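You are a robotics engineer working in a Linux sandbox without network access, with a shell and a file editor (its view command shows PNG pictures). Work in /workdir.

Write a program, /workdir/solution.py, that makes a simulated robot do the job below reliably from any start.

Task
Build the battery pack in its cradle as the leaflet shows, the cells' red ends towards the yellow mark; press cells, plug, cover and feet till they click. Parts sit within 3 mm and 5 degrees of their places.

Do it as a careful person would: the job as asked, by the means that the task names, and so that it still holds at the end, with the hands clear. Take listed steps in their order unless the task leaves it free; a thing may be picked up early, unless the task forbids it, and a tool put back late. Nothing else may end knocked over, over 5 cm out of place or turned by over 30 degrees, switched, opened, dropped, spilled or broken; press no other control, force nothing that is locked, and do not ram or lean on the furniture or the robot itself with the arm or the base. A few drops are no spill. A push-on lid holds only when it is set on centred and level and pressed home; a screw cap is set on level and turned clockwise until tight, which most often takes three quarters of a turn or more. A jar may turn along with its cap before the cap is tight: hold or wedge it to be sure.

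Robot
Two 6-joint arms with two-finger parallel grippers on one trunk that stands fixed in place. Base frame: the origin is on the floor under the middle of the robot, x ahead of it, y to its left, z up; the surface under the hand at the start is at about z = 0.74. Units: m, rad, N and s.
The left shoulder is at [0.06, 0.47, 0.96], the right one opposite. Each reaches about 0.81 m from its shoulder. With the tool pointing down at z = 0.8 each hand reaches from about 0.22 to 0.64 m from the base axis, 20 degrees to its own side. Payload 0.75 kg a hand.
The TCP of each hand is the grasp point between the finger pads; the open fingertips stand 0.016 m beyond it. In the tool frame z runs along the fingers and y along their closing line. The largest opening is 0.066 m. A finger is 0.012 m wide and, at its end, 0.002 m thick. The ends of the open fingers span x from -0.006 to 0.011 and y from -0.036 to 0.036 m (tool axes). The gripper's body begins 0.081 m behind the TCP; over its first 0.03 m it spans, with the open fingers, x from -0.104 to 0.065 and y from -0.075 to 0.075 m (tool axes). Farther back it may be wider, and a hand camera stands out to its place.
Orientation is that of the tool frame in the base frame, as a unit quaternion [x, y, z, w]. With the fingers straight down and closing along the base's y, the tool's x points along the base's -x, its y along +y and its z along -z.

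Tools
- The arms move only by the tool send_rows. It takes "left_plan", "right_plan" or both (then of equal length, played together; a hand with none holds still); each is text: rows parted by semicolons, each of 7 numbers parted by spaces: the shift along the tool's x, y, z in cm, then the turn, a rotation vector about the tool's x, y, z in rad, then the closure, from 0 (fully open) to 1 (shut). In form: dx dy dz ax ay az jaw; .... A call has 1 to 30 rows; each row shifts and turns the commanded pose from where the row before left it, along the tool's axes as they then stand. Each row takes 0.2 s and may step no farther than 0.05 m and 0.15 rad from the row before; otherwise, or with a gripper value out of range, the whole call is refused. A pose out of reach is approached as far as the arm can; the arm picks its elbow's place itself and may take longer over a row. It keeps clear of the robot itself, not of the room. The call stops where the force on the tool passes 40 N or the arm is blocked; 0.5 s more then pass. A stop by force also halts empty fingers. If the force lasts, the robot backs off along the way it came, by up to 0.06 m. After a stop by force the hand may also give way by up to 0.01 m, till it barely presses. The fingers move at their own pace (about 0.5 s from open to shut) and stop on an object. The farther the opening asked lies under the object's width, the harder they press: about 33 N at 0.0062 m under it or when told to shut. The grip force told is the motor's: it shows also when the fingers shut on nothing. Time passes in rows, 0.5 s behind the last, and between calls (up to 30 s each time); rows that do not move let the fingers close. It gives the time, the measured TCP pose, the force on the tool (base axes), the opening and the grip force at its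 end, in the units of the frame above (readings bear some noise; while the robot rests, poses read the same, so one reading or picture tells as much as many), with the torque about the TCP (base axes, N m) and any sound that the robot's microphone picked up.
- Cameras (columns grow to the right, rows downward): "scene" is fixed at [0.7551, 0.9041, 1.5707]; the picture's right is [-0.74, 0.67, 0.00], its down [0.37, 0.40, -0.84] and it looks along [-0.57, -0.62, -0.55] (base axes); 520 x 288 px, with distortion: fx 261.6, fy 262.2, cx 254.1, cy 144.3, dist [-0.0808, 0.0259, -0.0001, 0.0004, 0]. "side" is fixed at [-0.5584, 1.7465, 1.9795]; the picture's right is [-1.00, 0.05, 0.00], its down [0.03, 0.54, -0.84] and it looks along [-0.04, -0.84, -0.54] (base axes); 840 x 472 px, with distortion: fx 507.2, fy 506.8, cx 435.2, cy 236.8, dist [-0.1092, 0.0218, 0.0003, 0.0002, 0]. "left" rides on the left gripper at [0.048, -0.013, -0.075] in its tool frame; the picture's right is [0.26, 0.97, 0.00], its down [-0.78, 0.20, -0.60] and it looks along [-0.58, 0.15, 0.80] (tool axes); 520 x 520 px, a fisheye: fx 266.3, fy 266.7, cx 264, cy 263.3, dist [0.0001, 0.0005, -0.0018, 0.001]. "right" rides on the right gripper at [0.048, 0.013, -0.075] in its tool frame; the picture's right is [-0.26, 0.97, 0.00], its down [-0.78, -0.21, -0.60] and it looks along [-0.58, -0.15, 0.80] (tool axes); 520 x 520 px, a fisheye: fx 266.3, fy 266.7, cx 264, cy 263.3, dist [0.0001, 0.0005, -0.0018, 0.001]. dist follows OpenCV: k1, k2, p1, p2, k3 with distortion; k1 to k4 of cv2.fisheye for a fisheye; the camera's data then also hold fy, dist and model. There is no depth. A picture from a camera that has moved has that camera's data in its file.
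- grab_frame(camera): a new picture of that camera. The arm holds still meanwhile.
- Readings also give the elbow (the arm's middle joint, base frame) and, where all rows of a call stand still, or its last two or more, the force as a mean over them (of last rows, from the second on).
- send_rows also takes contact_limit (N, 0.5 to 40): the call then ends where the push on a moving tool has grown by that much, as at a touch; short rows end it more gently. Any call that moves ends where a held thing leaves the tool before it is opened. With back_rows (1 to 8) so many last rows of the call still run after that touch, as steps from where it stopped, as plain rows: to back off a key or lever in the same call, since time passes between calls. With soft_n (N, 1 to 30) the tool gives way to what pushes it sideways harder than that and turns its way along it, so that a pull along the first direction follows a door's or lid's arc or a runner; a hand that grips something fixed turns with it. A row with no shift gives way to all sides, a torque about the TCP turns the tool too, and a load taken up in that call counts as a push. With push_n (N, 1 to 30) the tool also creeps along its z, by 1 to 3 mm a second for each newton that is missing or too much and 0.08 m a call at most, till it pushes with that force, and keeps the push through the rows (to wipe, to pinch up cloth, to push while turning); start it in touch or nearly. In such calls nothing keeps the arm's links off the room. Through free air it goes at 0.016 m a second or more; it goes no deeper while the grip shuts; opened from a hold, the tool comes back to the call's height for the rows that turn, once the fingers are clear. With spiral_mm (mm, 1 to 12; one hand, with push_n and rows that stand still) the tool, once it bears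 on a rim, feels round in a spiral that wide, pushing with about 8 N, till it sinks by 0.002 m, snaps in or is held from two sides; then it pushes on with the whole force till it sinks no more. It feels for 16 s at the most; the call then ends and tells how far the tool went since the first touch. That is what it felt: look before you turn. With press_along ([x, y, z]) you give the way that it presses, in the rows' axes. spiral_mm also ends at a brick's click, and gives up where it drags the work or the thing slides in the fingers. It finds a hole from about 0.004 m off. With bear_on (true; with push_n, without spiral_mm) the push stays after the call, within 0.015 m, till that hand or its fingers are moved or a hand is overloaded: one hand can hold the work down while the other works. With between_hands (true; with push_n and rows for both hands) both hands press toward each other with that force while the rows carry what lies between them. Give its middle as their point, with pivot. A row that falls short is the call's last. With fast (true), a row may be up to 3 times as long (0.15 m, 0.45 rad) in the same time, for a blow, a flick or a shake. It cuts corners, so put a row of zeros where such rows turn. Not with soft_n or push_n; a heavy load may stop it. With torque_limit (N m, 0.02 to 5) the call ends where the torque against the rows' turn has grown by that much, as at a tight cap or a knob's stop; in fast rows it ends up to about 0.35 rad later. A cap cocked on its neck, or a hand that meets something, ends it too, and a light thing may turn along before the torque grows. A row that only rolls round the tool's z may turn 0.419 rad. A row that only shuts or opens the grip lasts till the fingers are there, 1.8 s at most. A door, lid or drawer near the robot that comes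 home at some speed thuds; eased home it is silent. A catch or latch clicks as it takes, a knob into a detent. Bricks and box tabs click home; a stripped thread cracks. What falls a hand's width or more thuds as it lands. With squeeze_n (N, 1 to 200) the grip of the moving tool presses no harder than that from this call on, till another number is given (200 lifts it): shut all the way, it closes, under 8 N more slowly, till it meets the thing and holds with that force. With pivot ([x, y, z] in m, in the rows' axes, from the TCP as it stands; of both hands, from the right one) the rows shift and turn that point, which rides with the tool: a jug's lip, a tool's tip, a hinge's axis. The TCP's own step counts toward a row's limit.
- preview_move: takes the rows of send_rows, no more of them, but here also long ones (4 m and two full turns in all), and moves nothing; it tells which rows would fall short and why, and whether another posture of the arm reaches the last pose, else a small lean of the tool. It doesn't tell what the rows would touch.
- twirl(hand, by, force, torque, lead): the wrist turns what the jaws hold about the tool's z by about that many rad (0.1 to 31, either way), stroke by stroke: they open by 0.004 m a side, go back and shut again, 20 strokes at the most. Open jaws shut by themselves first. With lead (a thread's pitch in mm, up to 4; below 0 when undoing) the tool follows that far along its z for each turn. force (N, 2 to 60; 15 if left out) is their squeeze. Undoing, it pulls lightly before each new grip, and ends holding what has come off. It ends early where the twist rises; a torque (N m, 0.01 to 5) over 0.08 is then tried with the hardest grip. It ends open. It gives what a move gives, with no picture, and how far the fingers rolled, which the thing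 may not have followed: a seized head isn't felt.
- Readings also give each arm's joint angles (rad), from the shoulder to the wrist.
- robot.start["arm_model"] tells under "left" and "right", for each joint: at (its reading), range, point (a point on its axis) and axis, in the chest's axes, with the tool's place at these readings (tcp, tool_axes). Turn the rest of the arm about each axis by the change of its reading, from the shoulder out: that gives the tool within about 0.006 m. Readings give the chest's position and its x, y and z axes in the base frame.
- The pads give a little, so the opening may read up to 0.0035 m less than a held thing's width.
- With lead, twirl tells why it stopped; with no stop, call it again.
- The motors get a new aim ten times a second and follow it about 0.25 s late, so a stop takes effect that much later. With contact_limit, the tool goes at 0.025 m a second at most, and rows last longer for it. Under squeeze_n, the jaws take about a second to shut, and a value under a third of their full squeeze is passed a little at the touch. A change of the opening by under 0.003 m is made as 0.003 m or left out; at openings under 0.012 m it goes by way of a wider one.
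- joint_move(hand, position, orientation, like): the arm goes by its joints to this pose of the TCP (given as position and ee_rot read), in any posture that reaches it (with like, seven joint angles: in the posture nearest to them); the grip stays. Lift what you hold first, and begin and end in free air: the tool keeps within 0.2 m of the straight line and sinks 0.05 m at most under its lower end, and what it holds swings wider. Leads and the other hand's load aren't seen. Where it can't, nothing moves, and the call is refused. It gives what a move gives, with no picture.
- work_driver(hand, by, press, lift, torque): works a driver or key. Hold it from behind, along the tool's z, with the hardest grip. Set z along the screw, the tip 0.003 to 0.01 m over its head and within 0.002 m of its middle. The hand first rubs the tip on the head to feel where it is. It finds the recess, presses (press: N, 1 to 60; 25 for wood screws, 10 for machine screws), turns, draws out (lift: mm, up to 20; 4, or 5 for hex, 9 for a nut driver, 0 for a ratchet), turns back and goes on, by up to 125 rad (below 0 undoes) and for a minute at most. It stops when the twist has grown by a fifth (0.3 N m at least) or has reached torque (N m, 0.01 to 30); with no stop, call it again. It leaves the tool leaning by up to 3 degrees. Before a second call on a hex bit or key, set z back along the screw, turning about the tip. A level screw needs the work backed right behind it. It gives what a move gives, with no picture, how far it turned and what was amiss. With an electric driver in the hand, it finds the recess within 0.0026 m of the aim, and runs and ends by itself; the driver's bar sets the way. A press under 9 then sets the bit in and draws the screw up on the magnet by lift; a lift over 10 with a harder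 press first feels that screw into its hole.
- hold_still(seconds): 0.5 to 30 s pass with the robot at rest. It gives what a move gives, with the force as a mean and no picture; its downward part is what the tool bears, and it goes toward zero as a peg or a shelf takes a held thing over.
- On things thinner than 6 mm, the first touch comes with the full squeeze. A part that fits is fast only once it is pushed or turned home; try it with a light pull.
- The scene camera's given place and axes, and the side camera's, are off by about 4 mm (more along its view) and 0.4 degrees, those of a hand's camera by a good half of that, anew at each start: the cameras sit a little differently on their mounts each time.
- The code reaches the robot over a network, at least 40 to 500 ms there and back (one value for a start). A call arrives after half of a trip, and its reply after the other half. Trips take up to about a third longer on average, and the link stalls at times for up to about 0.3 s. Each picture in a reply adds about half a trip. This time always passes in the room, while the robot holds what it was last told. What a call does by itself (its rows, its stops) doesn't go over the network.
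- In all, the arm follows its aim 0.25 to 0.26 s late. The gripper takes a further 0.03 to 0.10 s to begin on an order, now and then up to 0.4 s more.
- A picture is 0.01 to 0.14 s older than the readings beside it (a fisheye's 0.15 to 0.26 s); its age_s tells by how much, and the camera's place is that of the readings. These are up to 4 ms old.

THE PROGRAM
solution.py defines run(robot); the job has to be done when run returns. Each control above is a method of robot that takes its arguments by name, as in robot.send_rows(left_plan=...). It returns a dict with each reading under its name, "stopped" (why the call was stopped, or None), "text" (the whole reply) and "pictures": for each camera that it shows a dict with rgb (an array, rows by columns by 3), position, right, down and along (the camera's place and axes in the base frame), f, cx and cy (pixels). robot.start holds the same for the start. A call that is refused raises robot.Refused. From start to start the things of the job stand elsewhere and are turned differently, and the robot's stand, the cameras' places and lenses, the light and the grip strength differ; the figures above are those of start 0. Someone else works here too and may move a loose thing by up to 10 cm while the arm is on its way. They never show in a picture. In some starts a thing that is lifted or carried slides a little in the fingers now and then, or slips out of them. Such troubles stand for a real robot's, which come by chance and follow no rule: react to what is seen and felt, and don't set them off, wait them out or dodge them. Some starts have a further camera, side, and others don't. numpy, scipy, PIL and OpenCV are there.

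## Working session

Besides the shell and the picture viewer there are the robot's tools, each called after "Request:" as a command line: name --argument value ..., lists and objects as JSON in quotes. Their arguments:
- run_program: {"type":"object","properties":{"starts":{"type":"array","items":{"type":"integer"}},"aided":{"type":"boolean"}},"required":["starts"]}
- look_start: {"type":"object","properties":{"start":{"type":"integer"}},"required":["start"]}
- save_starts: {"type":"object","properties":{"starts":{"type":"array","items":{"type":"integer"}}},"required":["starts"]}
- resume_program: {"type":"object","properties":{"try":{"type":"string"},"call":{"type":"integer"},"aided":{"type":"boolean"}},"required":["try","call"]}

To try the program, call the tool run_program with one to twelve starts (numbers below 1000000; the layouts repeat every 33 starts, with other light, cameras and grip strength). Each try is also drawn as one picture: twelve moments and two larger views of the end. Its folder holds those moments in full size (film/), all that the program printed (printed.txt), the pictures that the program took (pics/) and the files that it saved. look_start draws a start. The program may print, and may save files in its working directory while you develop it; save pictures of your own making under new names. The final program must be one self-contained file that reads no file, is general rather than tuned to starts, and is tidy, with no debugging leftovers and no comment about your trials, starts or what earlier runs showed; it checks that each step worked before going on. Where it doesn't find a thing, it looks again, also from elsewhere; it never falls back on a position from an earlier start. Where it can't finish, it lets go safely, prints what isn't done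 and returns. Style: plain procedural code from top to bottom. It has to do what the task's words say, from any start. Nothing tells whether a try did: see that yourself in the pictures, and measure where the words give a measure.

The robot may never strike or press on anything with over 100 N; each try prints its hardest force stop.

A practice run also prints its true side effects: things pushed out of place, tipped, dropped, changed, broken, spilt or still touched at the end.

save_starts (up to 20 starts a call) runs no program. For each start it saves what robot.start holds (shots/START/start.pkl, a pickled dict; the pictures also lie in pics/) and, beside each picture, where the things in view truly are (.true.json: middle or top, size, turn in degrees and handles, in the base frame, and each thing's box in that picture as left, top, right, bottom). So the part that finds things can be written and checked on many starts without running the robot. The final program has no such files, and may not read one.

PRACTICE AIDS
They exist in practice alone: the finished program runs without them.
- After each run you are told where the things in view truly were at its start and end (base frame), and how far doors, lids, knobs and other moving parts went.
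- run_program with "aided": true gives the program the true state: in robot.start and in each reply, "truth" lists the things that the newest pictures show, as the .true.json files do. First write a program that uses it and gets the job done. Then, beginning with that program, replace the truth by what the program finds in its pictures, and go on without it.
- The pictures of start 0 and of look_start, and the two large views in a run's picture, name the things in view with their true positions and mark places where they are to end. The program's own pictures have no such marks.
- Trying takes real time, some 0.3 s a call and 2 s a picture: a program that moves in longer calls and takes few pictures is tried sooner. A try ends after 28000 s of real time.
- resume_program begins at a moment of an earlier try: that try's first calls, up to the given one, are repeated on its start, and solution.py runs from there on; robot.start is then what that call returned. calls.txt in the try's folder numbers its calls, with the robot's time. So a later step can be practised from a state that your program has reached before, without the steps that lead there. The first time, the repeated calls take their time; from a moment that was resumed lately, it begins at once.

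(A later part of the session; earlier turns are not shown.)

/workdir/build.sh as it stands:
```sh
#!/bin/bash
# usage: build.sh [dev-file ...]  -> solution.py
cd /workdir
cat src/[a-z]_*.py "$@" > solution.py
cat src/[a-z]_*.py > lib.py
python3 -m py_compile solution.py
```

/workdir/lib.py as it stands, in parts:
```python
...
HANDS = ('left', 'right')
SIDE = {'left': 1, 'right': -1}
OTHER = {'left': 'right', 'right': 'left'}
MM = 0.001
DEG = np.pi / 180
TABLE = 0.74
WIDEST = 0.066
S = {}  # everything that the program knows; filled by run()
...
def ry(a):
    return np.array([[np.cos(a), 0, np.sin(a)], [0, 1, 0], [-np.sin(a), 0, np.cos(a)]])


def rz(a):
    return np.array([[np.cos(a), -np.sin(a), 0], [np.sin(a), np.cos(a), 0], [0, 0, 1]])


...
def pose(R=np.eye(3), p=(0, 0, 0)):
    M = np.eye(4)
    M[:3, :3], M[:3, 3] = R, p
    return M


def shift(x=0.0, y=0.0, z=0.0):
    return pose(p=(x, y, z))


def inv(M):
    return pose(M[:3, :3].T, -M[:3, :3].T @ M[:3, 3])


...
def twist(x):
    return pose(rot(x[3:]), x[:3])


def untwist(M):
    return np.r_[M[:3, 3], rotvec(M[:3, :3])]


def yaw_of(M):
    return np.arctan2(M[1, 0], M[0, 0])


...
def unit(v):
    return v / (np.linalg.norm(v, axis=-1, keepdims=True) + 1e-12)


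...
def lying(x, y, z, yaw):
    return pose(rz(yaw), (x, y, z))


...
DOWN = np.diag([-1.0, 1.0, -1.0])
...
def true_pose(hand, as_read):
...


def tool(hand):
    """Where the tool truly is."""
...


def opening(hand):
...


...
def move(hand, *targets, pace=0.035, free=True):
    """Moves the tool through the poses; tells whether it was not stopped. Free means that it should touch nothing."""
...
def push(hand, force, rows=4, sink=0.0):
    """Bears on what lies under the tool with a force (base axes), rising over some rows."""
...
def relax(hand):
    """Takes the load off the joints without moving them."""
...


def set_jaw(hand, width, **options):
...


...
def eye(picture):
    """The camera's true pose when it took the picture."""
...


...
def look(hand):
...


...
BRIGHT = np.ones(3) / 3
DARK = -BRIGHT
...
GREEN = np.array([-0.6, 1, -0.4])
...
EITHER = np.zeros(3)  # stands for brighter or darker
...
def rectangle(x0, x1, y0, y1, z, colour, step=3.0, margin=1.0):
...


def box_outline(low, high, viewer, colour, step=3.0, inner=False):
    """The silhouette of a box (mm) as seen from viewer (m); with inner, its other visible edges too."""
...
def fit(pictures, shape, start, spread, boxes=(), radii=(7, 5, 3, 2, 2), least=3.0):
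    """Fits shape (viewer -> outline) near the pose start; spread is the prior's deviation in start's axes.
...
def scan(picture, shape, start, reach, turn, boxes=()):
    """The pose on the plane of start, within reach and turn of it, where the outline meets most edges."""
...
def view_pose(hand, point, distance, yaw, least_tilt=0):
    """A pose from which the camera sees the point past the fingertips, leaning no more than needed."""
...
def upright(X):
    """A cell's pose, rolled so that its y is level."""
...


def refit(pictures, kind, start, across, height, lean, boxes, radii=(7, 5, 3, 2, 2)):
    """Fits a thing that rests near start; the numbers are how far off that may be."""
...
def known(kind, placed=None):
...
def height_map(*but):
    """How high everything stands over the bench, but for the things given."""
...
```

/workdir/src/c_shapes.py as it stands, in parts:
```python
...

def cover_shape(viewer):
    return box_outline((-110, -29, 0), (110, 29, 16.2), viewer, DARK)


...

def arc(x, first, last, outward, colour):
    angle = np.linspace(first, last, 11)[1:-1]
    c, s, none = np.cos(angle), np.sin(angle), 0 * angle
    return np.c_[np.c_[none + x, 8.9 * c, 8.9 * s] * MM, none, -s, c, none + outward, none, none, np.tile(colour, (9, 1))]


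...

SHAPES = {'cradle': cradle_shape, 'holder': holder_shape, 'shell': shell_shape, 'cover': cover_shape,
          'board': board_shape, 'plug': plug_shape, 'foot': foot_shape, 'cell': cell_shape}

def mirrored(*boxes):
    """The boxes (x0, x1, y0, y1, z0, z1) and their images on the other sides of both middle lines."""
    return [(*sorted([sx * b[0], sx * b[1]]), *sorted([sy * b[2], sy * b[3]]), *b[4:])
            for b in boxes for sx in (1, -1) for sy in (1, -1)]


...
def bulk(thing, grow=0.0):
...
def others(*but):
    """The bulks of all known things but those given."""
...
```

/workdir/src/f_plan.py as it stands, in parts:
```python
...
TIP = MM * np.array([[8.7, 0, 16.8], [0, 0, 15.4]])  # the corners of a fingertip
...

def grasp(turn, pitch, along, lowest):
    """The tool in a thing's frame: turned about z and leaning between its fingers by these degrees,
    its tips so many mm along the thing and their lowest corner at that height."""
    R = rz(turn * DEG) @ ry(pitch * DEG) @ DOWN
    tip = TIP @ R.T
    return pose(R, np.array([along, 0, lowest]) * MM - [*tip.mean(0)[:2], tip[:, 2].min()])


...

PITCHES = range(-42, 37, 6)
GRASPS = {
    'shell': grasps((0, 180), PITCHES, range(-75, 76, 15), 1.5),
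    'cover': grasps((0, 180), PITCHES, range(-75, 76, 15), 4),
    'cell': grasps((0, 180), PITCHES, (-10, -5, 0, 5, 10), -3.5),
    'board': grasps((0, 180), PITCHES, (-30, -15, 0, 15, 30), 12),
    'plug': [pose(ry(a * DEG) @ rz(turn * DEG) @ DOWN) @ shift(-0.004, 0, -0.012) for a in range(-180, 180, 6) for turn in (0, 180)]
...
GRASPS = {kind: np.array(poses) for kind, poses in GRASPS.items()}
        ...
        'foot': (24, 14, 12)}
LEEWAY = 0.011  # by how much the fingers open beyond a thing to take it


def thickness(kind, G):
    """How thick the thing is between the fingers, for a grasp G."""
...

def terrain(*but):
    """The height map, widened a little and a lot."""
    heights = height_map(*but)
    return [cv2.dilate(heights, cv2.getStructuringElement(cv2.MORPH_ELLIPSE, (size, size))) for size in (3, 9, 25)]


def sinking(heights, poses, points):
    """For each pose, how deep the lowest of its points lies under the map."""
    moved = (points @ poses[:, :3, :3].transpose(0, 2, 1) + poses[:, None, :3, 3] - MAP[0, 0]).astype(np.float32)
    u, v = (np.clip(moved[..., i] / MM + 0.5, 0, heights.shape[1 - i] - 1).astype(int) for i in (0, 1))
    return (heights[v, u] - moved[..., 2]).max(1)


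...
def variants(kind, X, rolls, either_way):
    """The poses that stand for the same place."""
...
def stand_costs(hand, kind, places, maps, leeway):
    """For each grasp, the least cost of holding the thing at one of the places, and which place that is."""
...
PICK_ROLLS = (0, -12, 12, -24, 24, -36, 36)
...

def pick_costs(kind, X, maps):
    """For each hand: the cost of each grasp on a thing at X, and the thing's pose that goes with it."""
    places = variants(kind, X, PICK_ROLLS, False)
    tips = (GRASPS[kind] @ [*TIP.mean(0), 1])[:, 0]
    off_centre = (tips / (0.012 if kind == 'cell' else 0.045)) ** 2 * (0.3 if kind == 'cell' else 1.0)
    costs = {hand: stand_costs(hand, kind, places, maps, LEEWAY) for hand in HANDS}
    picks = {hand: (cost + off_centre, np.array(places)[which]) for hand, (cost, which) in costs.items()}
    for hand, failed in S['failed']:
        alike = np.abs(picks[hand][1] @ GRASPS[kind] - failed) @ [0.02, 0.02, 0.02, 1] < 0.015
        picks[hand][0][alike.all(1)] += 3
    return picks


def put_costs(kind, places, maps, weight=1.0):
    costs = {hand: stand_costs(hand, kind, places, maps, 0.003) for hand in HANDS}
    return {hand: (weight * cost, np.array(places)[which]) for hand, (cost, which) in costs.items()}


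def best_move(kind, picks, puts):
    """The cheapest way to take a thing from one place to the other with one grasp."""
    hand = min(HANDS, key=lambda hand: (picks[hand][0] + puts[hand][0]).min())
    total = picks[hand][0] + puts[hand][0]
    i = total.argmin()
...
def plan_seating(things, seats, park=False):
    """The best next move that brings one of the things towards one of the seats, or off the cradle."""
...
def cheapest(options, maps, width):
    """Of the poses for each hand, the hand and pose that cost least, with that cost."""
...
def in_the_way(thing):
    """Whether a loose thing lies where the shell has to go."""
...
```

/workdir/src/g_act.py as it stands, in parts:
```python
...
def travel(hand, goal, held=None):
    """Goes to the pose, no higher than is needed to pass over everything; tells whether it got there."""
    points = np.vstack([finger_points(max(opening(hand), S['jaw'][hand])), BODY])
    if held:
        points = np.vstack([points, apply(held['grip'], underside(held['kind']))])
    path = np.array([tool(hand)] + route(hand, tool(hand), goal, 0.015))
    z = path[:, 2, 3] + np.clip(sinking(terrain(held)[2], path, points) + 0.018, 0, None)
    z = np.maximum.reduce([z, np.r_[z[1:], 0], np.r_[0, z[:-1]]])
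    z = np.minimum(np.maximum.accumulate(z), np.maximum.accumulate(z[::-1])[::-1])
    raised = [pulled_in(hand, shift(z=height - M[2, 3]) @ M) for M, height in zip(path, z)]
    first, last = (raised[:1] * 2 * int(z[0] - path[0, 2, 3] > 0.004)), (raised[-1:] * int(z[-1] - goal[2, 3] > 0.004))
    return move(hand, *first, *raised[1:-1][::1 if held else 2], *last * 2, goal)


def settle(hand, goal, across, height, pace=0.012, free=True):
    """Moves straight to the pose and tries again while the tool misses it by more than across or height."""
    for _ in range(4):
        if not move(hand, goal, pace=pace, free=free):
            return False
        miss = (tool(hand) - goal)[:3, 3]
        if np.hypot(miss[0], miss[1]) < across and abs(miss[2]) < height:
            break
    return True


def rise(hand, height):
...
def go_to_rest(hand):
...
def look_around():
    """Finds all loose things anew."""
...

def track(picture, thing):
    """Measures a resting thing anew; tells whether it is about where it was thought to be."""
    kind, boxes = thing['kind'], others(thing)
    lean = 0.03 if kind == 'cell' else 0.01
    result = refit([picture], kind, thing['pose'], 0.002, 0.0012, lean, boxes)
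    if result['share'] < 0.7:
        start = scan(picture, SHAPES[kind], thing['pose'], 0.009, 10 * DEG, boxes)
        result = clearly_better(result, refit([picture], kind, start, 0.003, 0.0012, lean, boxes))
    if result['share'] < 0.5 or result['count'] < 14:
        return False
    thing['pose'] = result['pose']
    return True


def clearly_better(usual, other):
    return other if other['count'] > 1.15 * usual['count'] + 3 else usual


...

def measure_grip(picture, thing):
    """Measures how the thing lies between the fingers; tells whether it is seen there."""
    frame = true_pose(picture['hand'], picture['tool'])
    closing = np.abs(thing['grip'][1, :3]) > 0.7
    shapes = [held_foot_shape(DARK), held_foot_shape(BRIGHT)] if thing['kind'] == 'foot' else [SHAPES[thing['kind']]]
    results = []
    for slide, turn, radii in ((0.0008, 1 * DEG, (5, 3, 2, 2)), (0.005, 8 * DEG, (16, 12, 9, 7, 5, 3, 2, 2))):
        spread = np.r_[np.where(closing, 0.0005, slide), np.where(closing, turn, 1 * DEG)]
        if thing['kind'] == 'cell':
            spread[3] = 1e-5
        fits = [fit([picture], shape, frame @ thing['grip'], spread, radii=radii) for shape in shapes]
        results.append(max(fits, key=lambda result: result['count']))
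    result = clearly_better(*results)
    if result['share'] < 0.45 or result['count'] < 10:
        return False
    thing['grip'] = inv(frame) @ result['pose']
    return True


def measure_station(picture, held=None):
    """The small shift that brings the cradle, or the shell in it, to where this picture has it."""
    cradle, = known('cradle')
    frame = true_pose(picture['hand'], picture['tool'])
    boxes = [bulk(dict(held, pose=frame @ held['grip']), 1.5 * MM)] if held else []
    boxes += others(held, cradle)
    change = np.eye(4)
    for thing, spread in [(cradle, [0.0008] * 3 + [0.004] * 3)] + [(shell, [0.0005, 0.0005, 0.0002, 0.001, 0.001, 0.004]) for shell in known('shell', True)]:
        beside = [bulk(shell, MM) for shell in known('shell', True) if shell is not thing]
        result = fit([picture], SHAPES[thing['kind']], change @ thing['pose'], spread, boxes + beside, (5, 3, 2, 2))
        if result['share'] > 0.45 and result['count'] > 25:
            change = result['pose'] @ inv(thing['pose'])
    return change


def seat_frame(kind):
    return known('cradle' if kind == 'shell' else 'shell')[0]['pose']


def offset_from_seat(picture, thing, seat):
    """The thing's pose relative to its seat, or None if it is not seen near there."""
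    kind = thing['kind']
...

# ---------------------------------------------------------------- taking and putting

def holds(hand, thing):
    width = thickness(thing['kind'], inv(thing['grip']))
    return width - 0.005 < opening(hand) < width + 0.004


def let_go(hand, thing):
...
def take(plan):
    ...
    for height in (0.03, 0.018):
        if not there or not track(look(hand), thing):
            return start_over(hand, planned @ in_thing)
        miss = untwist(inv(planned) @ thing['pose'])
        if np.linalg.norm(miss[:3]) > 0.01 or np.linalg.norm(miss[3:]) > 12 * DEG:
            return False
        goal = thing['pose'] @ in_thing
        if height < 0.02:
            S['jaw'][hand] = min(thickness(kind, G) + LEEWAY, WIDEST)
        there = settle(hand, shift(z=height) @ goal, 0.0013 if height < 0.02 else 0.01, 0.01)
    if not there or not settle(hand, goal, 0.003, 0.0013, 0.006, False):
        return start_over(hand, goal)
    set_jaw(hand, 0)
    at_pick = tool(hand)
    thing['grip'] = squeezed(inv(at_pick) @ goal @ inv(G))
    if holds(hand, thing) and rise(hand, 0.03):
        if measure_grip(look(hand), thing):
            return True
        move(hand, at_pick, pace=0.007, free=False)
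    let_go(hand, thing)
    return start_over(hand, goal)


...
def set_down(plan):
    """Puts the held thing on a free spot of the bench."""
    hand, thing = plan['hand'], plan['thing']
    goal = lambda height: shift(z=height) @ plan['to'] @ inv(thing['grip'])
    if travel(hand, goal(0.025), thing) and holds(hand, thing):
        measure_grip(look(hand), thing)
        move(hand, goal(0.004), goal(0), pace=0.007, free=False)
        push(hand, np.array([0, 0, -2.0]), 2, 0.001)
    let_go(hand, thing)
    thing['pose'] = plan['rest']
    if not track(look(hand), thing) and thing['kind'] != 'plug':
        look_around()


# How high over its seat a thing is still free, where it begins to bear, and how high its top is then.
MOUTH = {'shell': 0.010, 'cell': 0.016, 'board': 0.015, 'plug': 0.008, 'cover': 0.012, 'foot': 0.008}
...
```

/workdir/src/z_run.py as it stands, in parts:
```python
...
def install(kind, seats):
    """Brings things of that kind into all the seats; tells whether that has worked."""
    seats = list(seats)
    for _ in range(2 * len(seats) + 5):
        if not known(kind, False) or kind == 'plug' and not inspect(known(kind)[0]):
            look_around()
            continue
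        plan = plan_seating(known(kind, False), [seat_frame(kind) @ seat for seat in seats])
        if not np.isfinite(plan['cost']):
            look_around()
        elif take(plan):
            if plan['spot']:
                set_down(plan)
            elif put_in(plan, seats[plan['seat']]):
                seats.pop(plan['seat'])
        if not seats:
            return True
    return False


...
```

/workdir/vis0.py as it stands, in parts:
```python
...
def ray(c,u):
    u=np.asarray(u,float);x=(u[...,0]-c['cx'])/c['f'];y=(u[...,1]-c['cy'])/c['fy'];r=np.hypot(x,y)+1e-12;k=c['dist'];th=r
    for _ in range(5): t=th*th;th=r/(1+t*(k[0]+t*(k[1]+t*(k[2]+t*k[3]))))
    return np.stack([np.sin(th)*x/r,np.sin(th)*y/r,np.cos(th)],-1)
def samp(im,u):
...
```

View /workdir/v/a.png

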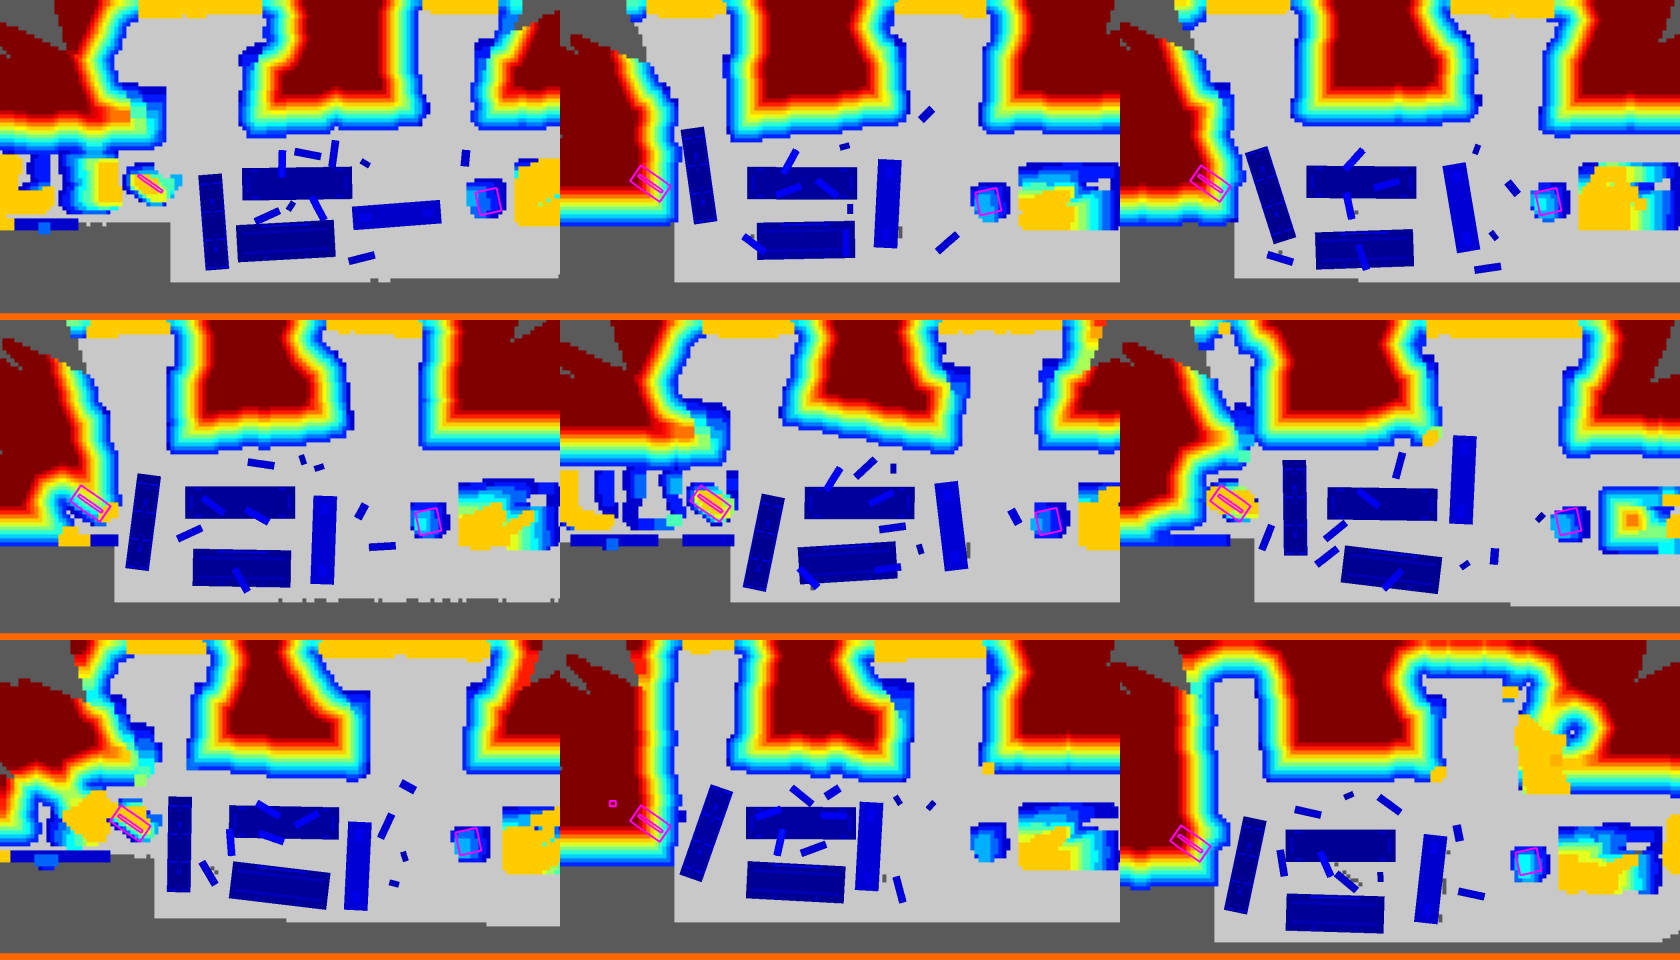

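```bash
cd /workdir && python3 - <<'E'
def sub(path, old, new):
    s=open(path).read(); assert s.count(old)==1, (path, old, s.count(old)); open(path,'w').write(s.replace(old,new))
def between(path, a, b, new):
    s=open(path).read(); i=s.index(a); j=s.index(b,i) if b else len(s); open(path,'w').write(s[:i]+new+s[j:])
C='src/c_shapes.py'
between(C,'def cover_shape','def arc(','''def box_shape(low, high, colour, step):
    return lambda viewer: box_outline(low, high, viewer, colour, step)


def foot_shape(viewer):
    """The top, which is lighter than the sides and than the shade around them."""
    return rectangle(-11.5, 11.5, -6.6, 6.6, 12, BRIGHT, 1.2)


''')
between(C,'SHAPES = {','def mirrored','''BOARD_BOX = (-61.6, -0.9, 0.5), (61.6, 0.9, 18)
PLUG_BOX = (-8, -19.9, -9.9), (8, 19.9, 9.9)
FOOT_BOX = (-11.8, -6.9, 0), (11.8, 6.9, 12)
SHAPES = {'cradle': cradle_shape, 'holder': holder_shape, 'shell': shell_shape, 'foot': foot_shape, 'cell': cell_shape,
          'cover': box_shape((-110, -29, 0), (110, 29, 16.2), DARK, 3), 'board': box_shape(*BOARD_BOX, GREEN, 2),
          'plug': box_shape(*PLUG_BOX, BRIGHT, 1.5), 'closed pack': box_shape((-110, -29, 0), (110, 29, 24.2), DARK, 2)}
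# In the fingers, a thing may be seen against any ground.
HELD_FOOT_SHAPES = [box_shape(*FOOT_BOX, colour, 1.2) for colour in (DARK, BRIGHT)]
SHADED_SHAPES = {'board': [box_shape(*BOARD_BOX, EITHER, 2)], 'plug': [box_shape(*PLUG_BOX, EITHER, 1.5)]}


''')

F='src/f_plan.py'
between(F,'def grasp(turn','PITCHES =','''def grasp(turn, pitch, along, lowest, softness=1.0):
    """The tool in a thing's frame: turned about z and leaning between its fingers by these degrees,
    its tips so many mm along the thing and their lowest corner at that height. With a small softness (m),
    it is that corner which lies there, rather than the tips' middle."""
    R = rz(turn * DEG) @ ry(pitch * DEG) @ DOWN
    tip = TIP @ R.T
    middle = np.average(tip, 0, np.exp(-tip[:, 2] / softness))
    return pose(R, np.array([along, 0, lowest]) * MM - [*middle[:2], tip[:, 2].min()])


def grasps(turns, pitches, alongs, lowest, softness=1.0):
    return [grasp(turn, pitch, along, lowest, softness) for turn in turns for pitch in pitches for along in alongs]


''')
between(F,'def terrain(','def sinking','''def widened(heights, size):
    return cv2.dilate(heights, cv2.getStructuringElement(cv2.MORPH_ELLIPSE, (size, size)))


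def terrain(*but):
    """The height map, widened a little and a lot."""
    heights = height_map(*but)
    return [widened(heights, size) for size in (3, 9, 25)]


''')
between(F,'def pick_costs','def put_costs','''def pick_costs(kind, X, maps):
    """For each hand: the cost of each grasp on a thing at X, and the thing's pose that goes with it."""
    tips = (GRASPS[kind] @ [*TIP.mean(0), 1])[:, 0]
    off_centre = (tips / (0.022 if kind == 'cell' else 0.045)) ** 2
    picks, places = {}, np.array(variants(kind, X, PICK_ROLLS, False))
    for hand in HANDS:
        cost, which = stand_costs(hand, kind, places, maps, LEEWAY)
        picks[hand] = cost + off_centre, places[which]
    if kind == 'cell' and min(picks[hand][0].min() for hand in HANDS) > 5:  # fingers that come askew turn the cell
        places = np.array([V for turn in (-35, 35) for V in variants(kind, X @ pose(rz(turn * DEG)), PICK_ROLLS, False)])
        for hand in HANDS:
            cost, which = stand_costs(hand, kind, places, maps, LEEWAY + 0.6 * ASKEW_LEEWAY)
            cost = cost + 4 + 200 * off_centre
            better = cost < picks[hand][0]
            picks[hand][0][better], picks[hand][1][better] = cost[better], places[which][better]
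    for hand, failed in S['failed']:
        alike = np.abs(picks[hand][1] @ GRASPS[kind] - failed) @ [0.02, 0.02, 0.02, 1] < 0.015
        picks[hand][0][alike.all(1)] += 3
    return picks


''')
sub(F,'''LEEWAY = 0.011  # by how much the fingers open beyond a thing to take it
''','''LEEWAY = 0.011  # by how much the fingers open beyond a thing to take it
ASKEW_LEEWAY = 0.012  # and by how much more, times the sine of the angle, if they come askew to a cell
''')

G='src/g_act.py'
sub(G,'''    z = path[:, 2, 3] + np.clip(sinking(terrain(held)[2], path, points) + 0.018, 0, None)
''','''    heights = widened(np.maximum(height_map(held), np.clip(2 * S['strangers'], 0.012, 0.135)), 25)
    z = path[:, 2, 3] + np.clip(sinking(heights, path, points) + 0.018, 0, None)
''')
sub(G,'''def settle(hand''','''def carry(hand, goal, thing):
    """Travels with the thing, going higher if the arm is stopped; tells whether the fingers still hold it."""
    if not travel(hand, goal, thing) and holds(hand, thing):
        rise(hand, 0.04)
        travel(hand, goal, thing)
    return holds(hand, thing)


def settle(hand''')
sub(G,"    for _ in range(4):\n        if not move(hand, goal, pace","    for _ in range(5):\n        if not move(hand, goal, pace")
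between(G,'def track(picture','def clearly_better','''def track(picture, thing):
    """Measures a resting thing anew; tells whether it is about where it was thought to be."""
    kind, boxes, start = thing['kind'], others(thing), thing['pose']
    height, lean = 0.0012, 0.03 if kind == 'cell' else 0.01
    if kind == 'foot' and start[2, 3] < TABLE + 0.003:  # its outline tells little about its height
        height, start = 0.0003, shift(z=TABLE - start[2, 3]) @ start
    result = refit([picture], kind, start, 0.002, height, lean, boxes)
    if result['share'] < 0.7:
        start = scan(picture, SHAPES[kind], start, 0.009, 10 * DEG, boxes)
        result = clearly_better(result, refit([picture], kind, start, 0.003, height, lean, boxes))
    if result['share'] < (0.4 if kind == 'foot' else 0.5) or result['count'] < 14:
        return False
    thing['pose'] = result['pose']
    return True


''')
between(G,'def measure_grip','# ---------------------------------------------------------------- taking','''def measure_grip(picture, thing):
    """Measures how the thing lies between the fingers; tells whether it is seen there."""
    kind, frame = thing['kind'], true_pose(picture['hand'], picture['tool'])
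    closing = np.abs(thing['grip'][1, :3]) > 0.7
    usual = HELD_FOOT_SHAPES if kind == 'foot' else [SHAPES[kind]]
    results = []
    for shapes, slide, turn, radii in ((usual + SHADED_SHAPES.get(kind, []), 0.0008, 1 * DEG, (5, 3, 2, 2)),
                                       (usual, 0.005, 8 * DEG, (16, 12, 9, 7, 5, 3, 2, 2))):
        spread = np.r_[np.where(closing, 0.0005, slide), np.where(closing, turn, 1 * DEG)]
        if kind == 'cell':
            spread[3] = 1e-5
        fits = [fit([picture], shape, frame @ thing['grip'], spread, radii=radii) for shape in shapes]
        results.append(max(fits, key=lambda result: result['count']))
    result = clearly_better(*results)
    if result['share'] < 0.45 or result['count'] < 10:
        return False
    thing['grip'] = inv(frame) @ result['pose']
    return True


def seat_frame(kind):
    """The frame in which the seats for that kind are given."""
    return known('cradle' if kind == 'shell' else 'shell')[0]['pose']


def measure_station(picture, kind, held=None):
    """Where this picture has that frame. It also keeps track of the shell's play in the cradle."""
    cradle, = known('cradle')
    frame = true_pose(picture['hand'], picture['tool'])
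    boxes = [bulk(dict(held, pose=frame @ held['grip']), 1.5 * MM)] if held else []
    boxes += others(held, cradle, *known('cover', True))
    pack = [bulk(thing, MM) for thing in known('shell', True) + known('cover', True)]
    good = lambda result: result['share'] > 0.45 and result['count'] > 25
    spread = np.array([0.0008] * 3 + [0.004] * 3)
    plate = fit([picture], cradle_shape, cradle['pose'], spread, boxes + pack, (5, 3, 2, 2))
    change = plate['pose'] @ inv(cradle['pose']) if good(plate) else np.eye(4)
    if kind == 'shell':
        return change @ cradle['pose']
    start = change @ seat_frame(kind)
    result = fit([picture], SHAPES['closed pack' if known('cover', True) else 'shell'], start,
                 [0.0009, 0.0006, 0.0002, 0.001, 0.001, 0.004], boxes, (6, 4, 3, 2, 2))
    if not good(result):
        return start
    sure = good(plate) * (1 - np.diag(np.linalg.inv(plate['info'] + np.diag(spread ** -2))) / spread ** 2)
    play = seat_frame(kind) @ twist(untwist(inv(start) @ result['pose']) * sure * [1, 1, 0, 0, 0, 1]) @ inv(seat_frame(kind))
    for thing in S['things']:
        if thing['placed'] and thing is not cradle:
            thing['pose'] = play @ thing['pose']
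    return result['pose']


def offset_from_seat(picture, thing, seat):
    """The thing's pose relative to its seat, or None if it is not seen near there."""
    kind = thing['kind']
    station = measure_station(picture, kind)
    start = station @ inv(seat_frame(kind)) @ thing['pose']
    result = refit([picture], kind, upright(start) if kind == 'cell' else start, 0.003, 0.0007 if kind == 'foot' else 0.003,
                   0.05, others(thing, *known('cradle')))
    if result['share'] < 0.4 or result['count'] < 12:
        return None
    return min((inv(X) @ result['pose'] for X in variants(kind, station @ seat, (0,), True)), key=lambda X: -X[0, 0])


''')
sub(G,"    return width - 0.005 < opening(hand) < width + 0.004","    return not S['slipped'] and width - 0.005 < opening(hand) < width + 0.004")
sub(G,'''            S['jaw'][hand] = min(thickness(kind, G) + LEEWAY, WIDEST)
''','''            S['jaw'][hand] = min(thickness(kind, G) + LEEWAY + ASKEW_LEEWAY * abs(in_thing[0, 1]) * (kind == 'cell'), WIDEST)
''')
sub(G,'''    set_jaw(hand, 0)
    at_pick = tool(hand)
''','''    set_jaw(hand, 0)
    at_pick, S['slipped'] = tool(hand), False
''')
sub(G,'''    if travel(hand, goal(0.025), thing) and holds(hand, thing):
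        measure_grip(look(hand), thing)
        move(hand, goal(0.004), goal(0), pace=0.007, free=False)
''','''    if carry(hand, goal(0.025), thing):
        measure_grip(look(hand), thing)
        move(hand, goal(0.008))
        move(hand, goal(0), pace=0.004, free=False)
''')
sub(G,'''    if not track(look(hand), thing) and thing['kind'] != 'plug':
''','''    if S['slipped'] or not track(look(hand), thing) and thing['kind'] != 'plug':
''')
between(G,'# How high over its seat',None,'''# How high over its seat a thing is still free, where it begins to bear, and under which height it is surely in.
MOUTH = {'shell': 0.011, 'cell': 0.016, 'board': 0.015, 'plug': 0.009, 'cover': 0.012, 'foot': 0.008}
BEARS = {'shell': 0.0, 'cell': 0.004, 'board': 0.001, 'plug': 0.002, 'cover': 0.003, 'foot': 0.002}
ENTERED = {'shell': 0.002, 'cell': 0.008, 'board': 0.002, 'plug': 0.0045, 'cover': 0.0048, 'foot': 0.0032}
TOP = {'cell': 9, 'plug': 10, 'cover': 16, 'foot': 12}  # mm over its origin; only these kinds click


def press(hand, forces, clicks):
    """Bears down with each force in turn, till more than so many clicks have been heard."""
    for force in forces:
        if S['clicks'] > clicks or push(hand, np.array([0, 0, -force]), 3, 0.0015)['stopped']:
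            break


def press_with_fingertips(thing, place):
    """Presses on the top of a thing that lies loose in its seat; tells whether it has clicked."""
    kind, clicks = thing['kind'], S['clicks']
    for along in {'cover': (0, -45, 45), 'cell': (0, -12, 12)}.get(kind, (0, 0)):
        poses = grasps((0, 180) if kind == 'cell' else (0, 90, 180, 270), PITCHES, (along,), TOP[kind] + 5, 0.7 * MM)
        cost, hand, goal = cheapest(dict.fromkeys(HANDS, list(place @ np.array(poses))), terrain(thing), 0)
        if cost > 10:
            continue
        go_to_rest(OTHER[hand])
        S['jaw'][hand] = 0
        if travel(hand, shift(z=0.02) @ goal) and settle(hand, shift(z=0.004) @ goal, 0.001, 0.003):
            move(hand, shift(z=-0.002) @ goal, pace=0.003, free=False)
            press(hand, (4, 10, 16, 21, 26), clicks)
            relax(hand)
        rise(hand, 0.03)
        if S['clicks'] > clicks:
            return True
    return False


def lower_into_seat(hand, thing, seat, nudge):
    """Brings the held thing down into the seat, aiming aside by nudge, and presses it.

    Gives its offset from the seat as the arm reads it, or None if it has slipped out."""
    kind, clicks = thing['kind'], S['clicks']
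    goal = lambda height: shift(*nudge, height) @ place @ inv(thing['grip'])
    offset = lambda: (tool(hand) @ thing['grip'] - place)[:3, 3]
    for height, across in ((MOUTH[kind] + 0.003, 0.003), (MOUTH[kind], 0.0008)):
        picture = look(hand)
        measure_grip(picture, thing)
        place = measure_station(picture, kind, thing) @ seat
        settle(hand, goal(height), across, 0.003)
        if not holds(hand, thing):
            return None
    move(hand, goal(BEARS[kind]), pace=0.003, free=False)
    press(hand, (3, 8), clicks)
    if (offset()[2] < ENTERED[kind]) == (kind in TOP):
        press(hand, (14, 20) if kind in TOP else (13,), clicks)
    return offset()


def put_in(plan, seat):
    """Brings the held thing into its seat and presses it home; tells whether it sits there."""
    hand, thing = plan['hand'], plan['thing']
    kind, clicks, nudge = thing['kind'], S['clicks'], np.zeros(2)
    as_held, entered = inv(seat_frame(kind)) @ plan['to'], False
    carry(hand, shift(z=MOUTH[kind] + 0.018) @ plan['to'] @ inv(thing['grip']), thing)
    for _ in range(5):
        miss = lower_into_seat(hand, thing, as_held, nudge) if holds(hand, thing) else None
        entered = S['clicks'] > clicks or miss is not None and miss[2] < ENTERED[kind] and np.hypot(*miss[:2]) < 0.003
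        if entered or miss is None:
            break
        nudge = -unit(miss[:2]) * np.clip(0.002 - np.hypot(*miss[:2]), 0, 0.001)
        relax(hand)
        rise(hand, max(MOUTH[kind] + 0.004 - miss[2], 0.005))
    if not entered and holds(hand, thing) and kind != 'board':
        set_down(dict(plan, to=plan['from'], rest=thing['pose']))
        return False
    if not entered and holds(hand, thing):
        lower_into_seat(hand, thing, as_held, np.zeros(2))
    slipped = not entered and not holds(hand, thing)
    let_go(hand, thing)
    if kind == 'shell' and not slipped:
        move(hand, view_pose(hand, plan['to'][:3, 3], 0.17, yaw_of(plan['to']) + np.pi / 2 * SIDE[hand]))
    offset = None if slipped else offset_from_seat(look(hand), thing, seat)
    if S['clicks'] == clicks:
        if offset is None:
            look_around()
            return False
        thing['pose'] = seat_frame(kind) @ seat @ offset
        if np.abs(offset[:2, 3]).max() > (0.004 if kind in ('cell', 'cover') else 0.0027) or abs(yaw_of(offset)) > 5 * DEG:
            return False
        if not (press_with_fingertips(thing, seat_frame(kind) @ seat) if kind in TOP else offset[2, 3] < 0.0025 and offset[2, 2] > np.cos(4 * DEG)):
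            return False
    thing.update(pose=seat_frame(kind) @ seat @ (lying(*offset[:2, 3], 0, yaw_of(offset)) if kind == 'shell' else np.eye(4)), placed=True)
    return True
''')
Z='src/z_run.py'
sub(Z,"plan = plan_seating(known(kind, False), [seat","loose = known(kind, False)\n        plan = plan_seating([thing for thing in loose if in_the_way(thing)] or loose, [seat")
E
./build.sh; grep -h -A3 "LOWER in" runs/017_*/notes.txt | grep offset | cut -c1-100 | head -40
```

```text
[372|55]  offset [-0.1  0.1  0.1  0.5 -0.2  0.1] 232 0.91
[177|32]  offset [-0.6  0.2  0.1 -0.1 -0.2  0.1] 240 0.97
[436|74]  offset [-0.7  0.9  4.8  3.6  0.1  0.1] 121 0.85
[745|124]  offset [ 0.1 -0.4  6.7  1.   2.2  0. ] 60 1.00
[877|143]  offset [-0.5 -0.6  6.7 -0.   1.3 -1.3] 60 1.00
[232|31]  offset [-0.9 -0.1 -0.3 -0.6 -0.4 -0.1] 233 0.95
[559|73]  offset [ 0.9 -1.   1.9 -2.3  0.2  0. ] 126 0.89
[811|102]  offset [-8.4  5.  10.1 -1.3  1.6  0. ] 60 1.00
[163|27]  offset [-0.8 -0.4 -0.4 -1.  -0.3 -0.1] 236 0.93
[278|45]  offset [-1.3 -0.2  6.7 -0.   6.5  0.8] 74 0.87
[476|74]  offset [ 0.4 -1.   1.1 -3.3  0.4  0.1] 136 0.96
[792|118]  offset [-1.1 -0.8  7.6 -1.4  0.8 -1. ] 60 1.00
[287|44]  offset [-5.  -0.3  3.3  0.4  1.2 -0.1] 242 0.97
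[332|50]  offset [-0.1  0.2  0.2  0.2 -0.2  0. ] 242 0.94
[672|103]  offset [-1.  -1.1  1.2 -4.1 -0.1 -0. ] 137 0.96
[1039|155]  offset [ 1.1  0.1  5.8  1.6 -1.6  0.1] 60 1.00
[175|27]  offset [ 0.6  0.5  0.2 -0.3  0.1 -0.1] 261 0.95
[488|75]  offset [-0.6 -1.7 -0.8 -4.6  0.2  0.1] 139 0.98
[378|55]  offset [ 0.2  0.2  0.1  0.1  0.1 -0.1] 240 0.99
[151|22]  offset [-0.9 -0.5 -0.1 -0.2 -0.2 -0. ] 234 0.95
[486|73]  offset [ 0.5  1.3  5.   3.6 -0.6 -0. ] 135 0.95
[630|94]  offset [-0.3  1.5  4.1 -2.3  0.7 -0.1] 176 0.96
[725|100]  offset [-0.6  0.1  4.6  1.1 -0.7  0.1] 42 0.70
[789|106]  offset [-1.1 -1.6  7.4 -0.8  0.5  0.1] 60 1.00
```

```bash
cd /workdir && wc -l src/*.py dev/*.py && cat build.sh
```

```text
   311 src/a_base.py
   276 src/b_see.py
   128 src/c_shapes.py
   178 src/d_calib.py
   235 src/e_find.py
   267 src/f_plan.py
   348 src/g_act.py
    65 src/z_run.py
    41 dev/close.py
    33 dev/common.py
    25 dev/joint.py
    18 dev/miss.py
    27 dev/press.py
    27 dev/probe.py
    20 dev/survey.py
   115 dev/trace.py
  2114 total
#!/bin/bash
# usage: build.sh [dev-file ...]  -> solution.py
cd /workdir
cat src/[a-z]_*.py "$@" > solution.py
cat src/[a-z]_*.py > lib.py
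python3 -m py_compile solution.py
```

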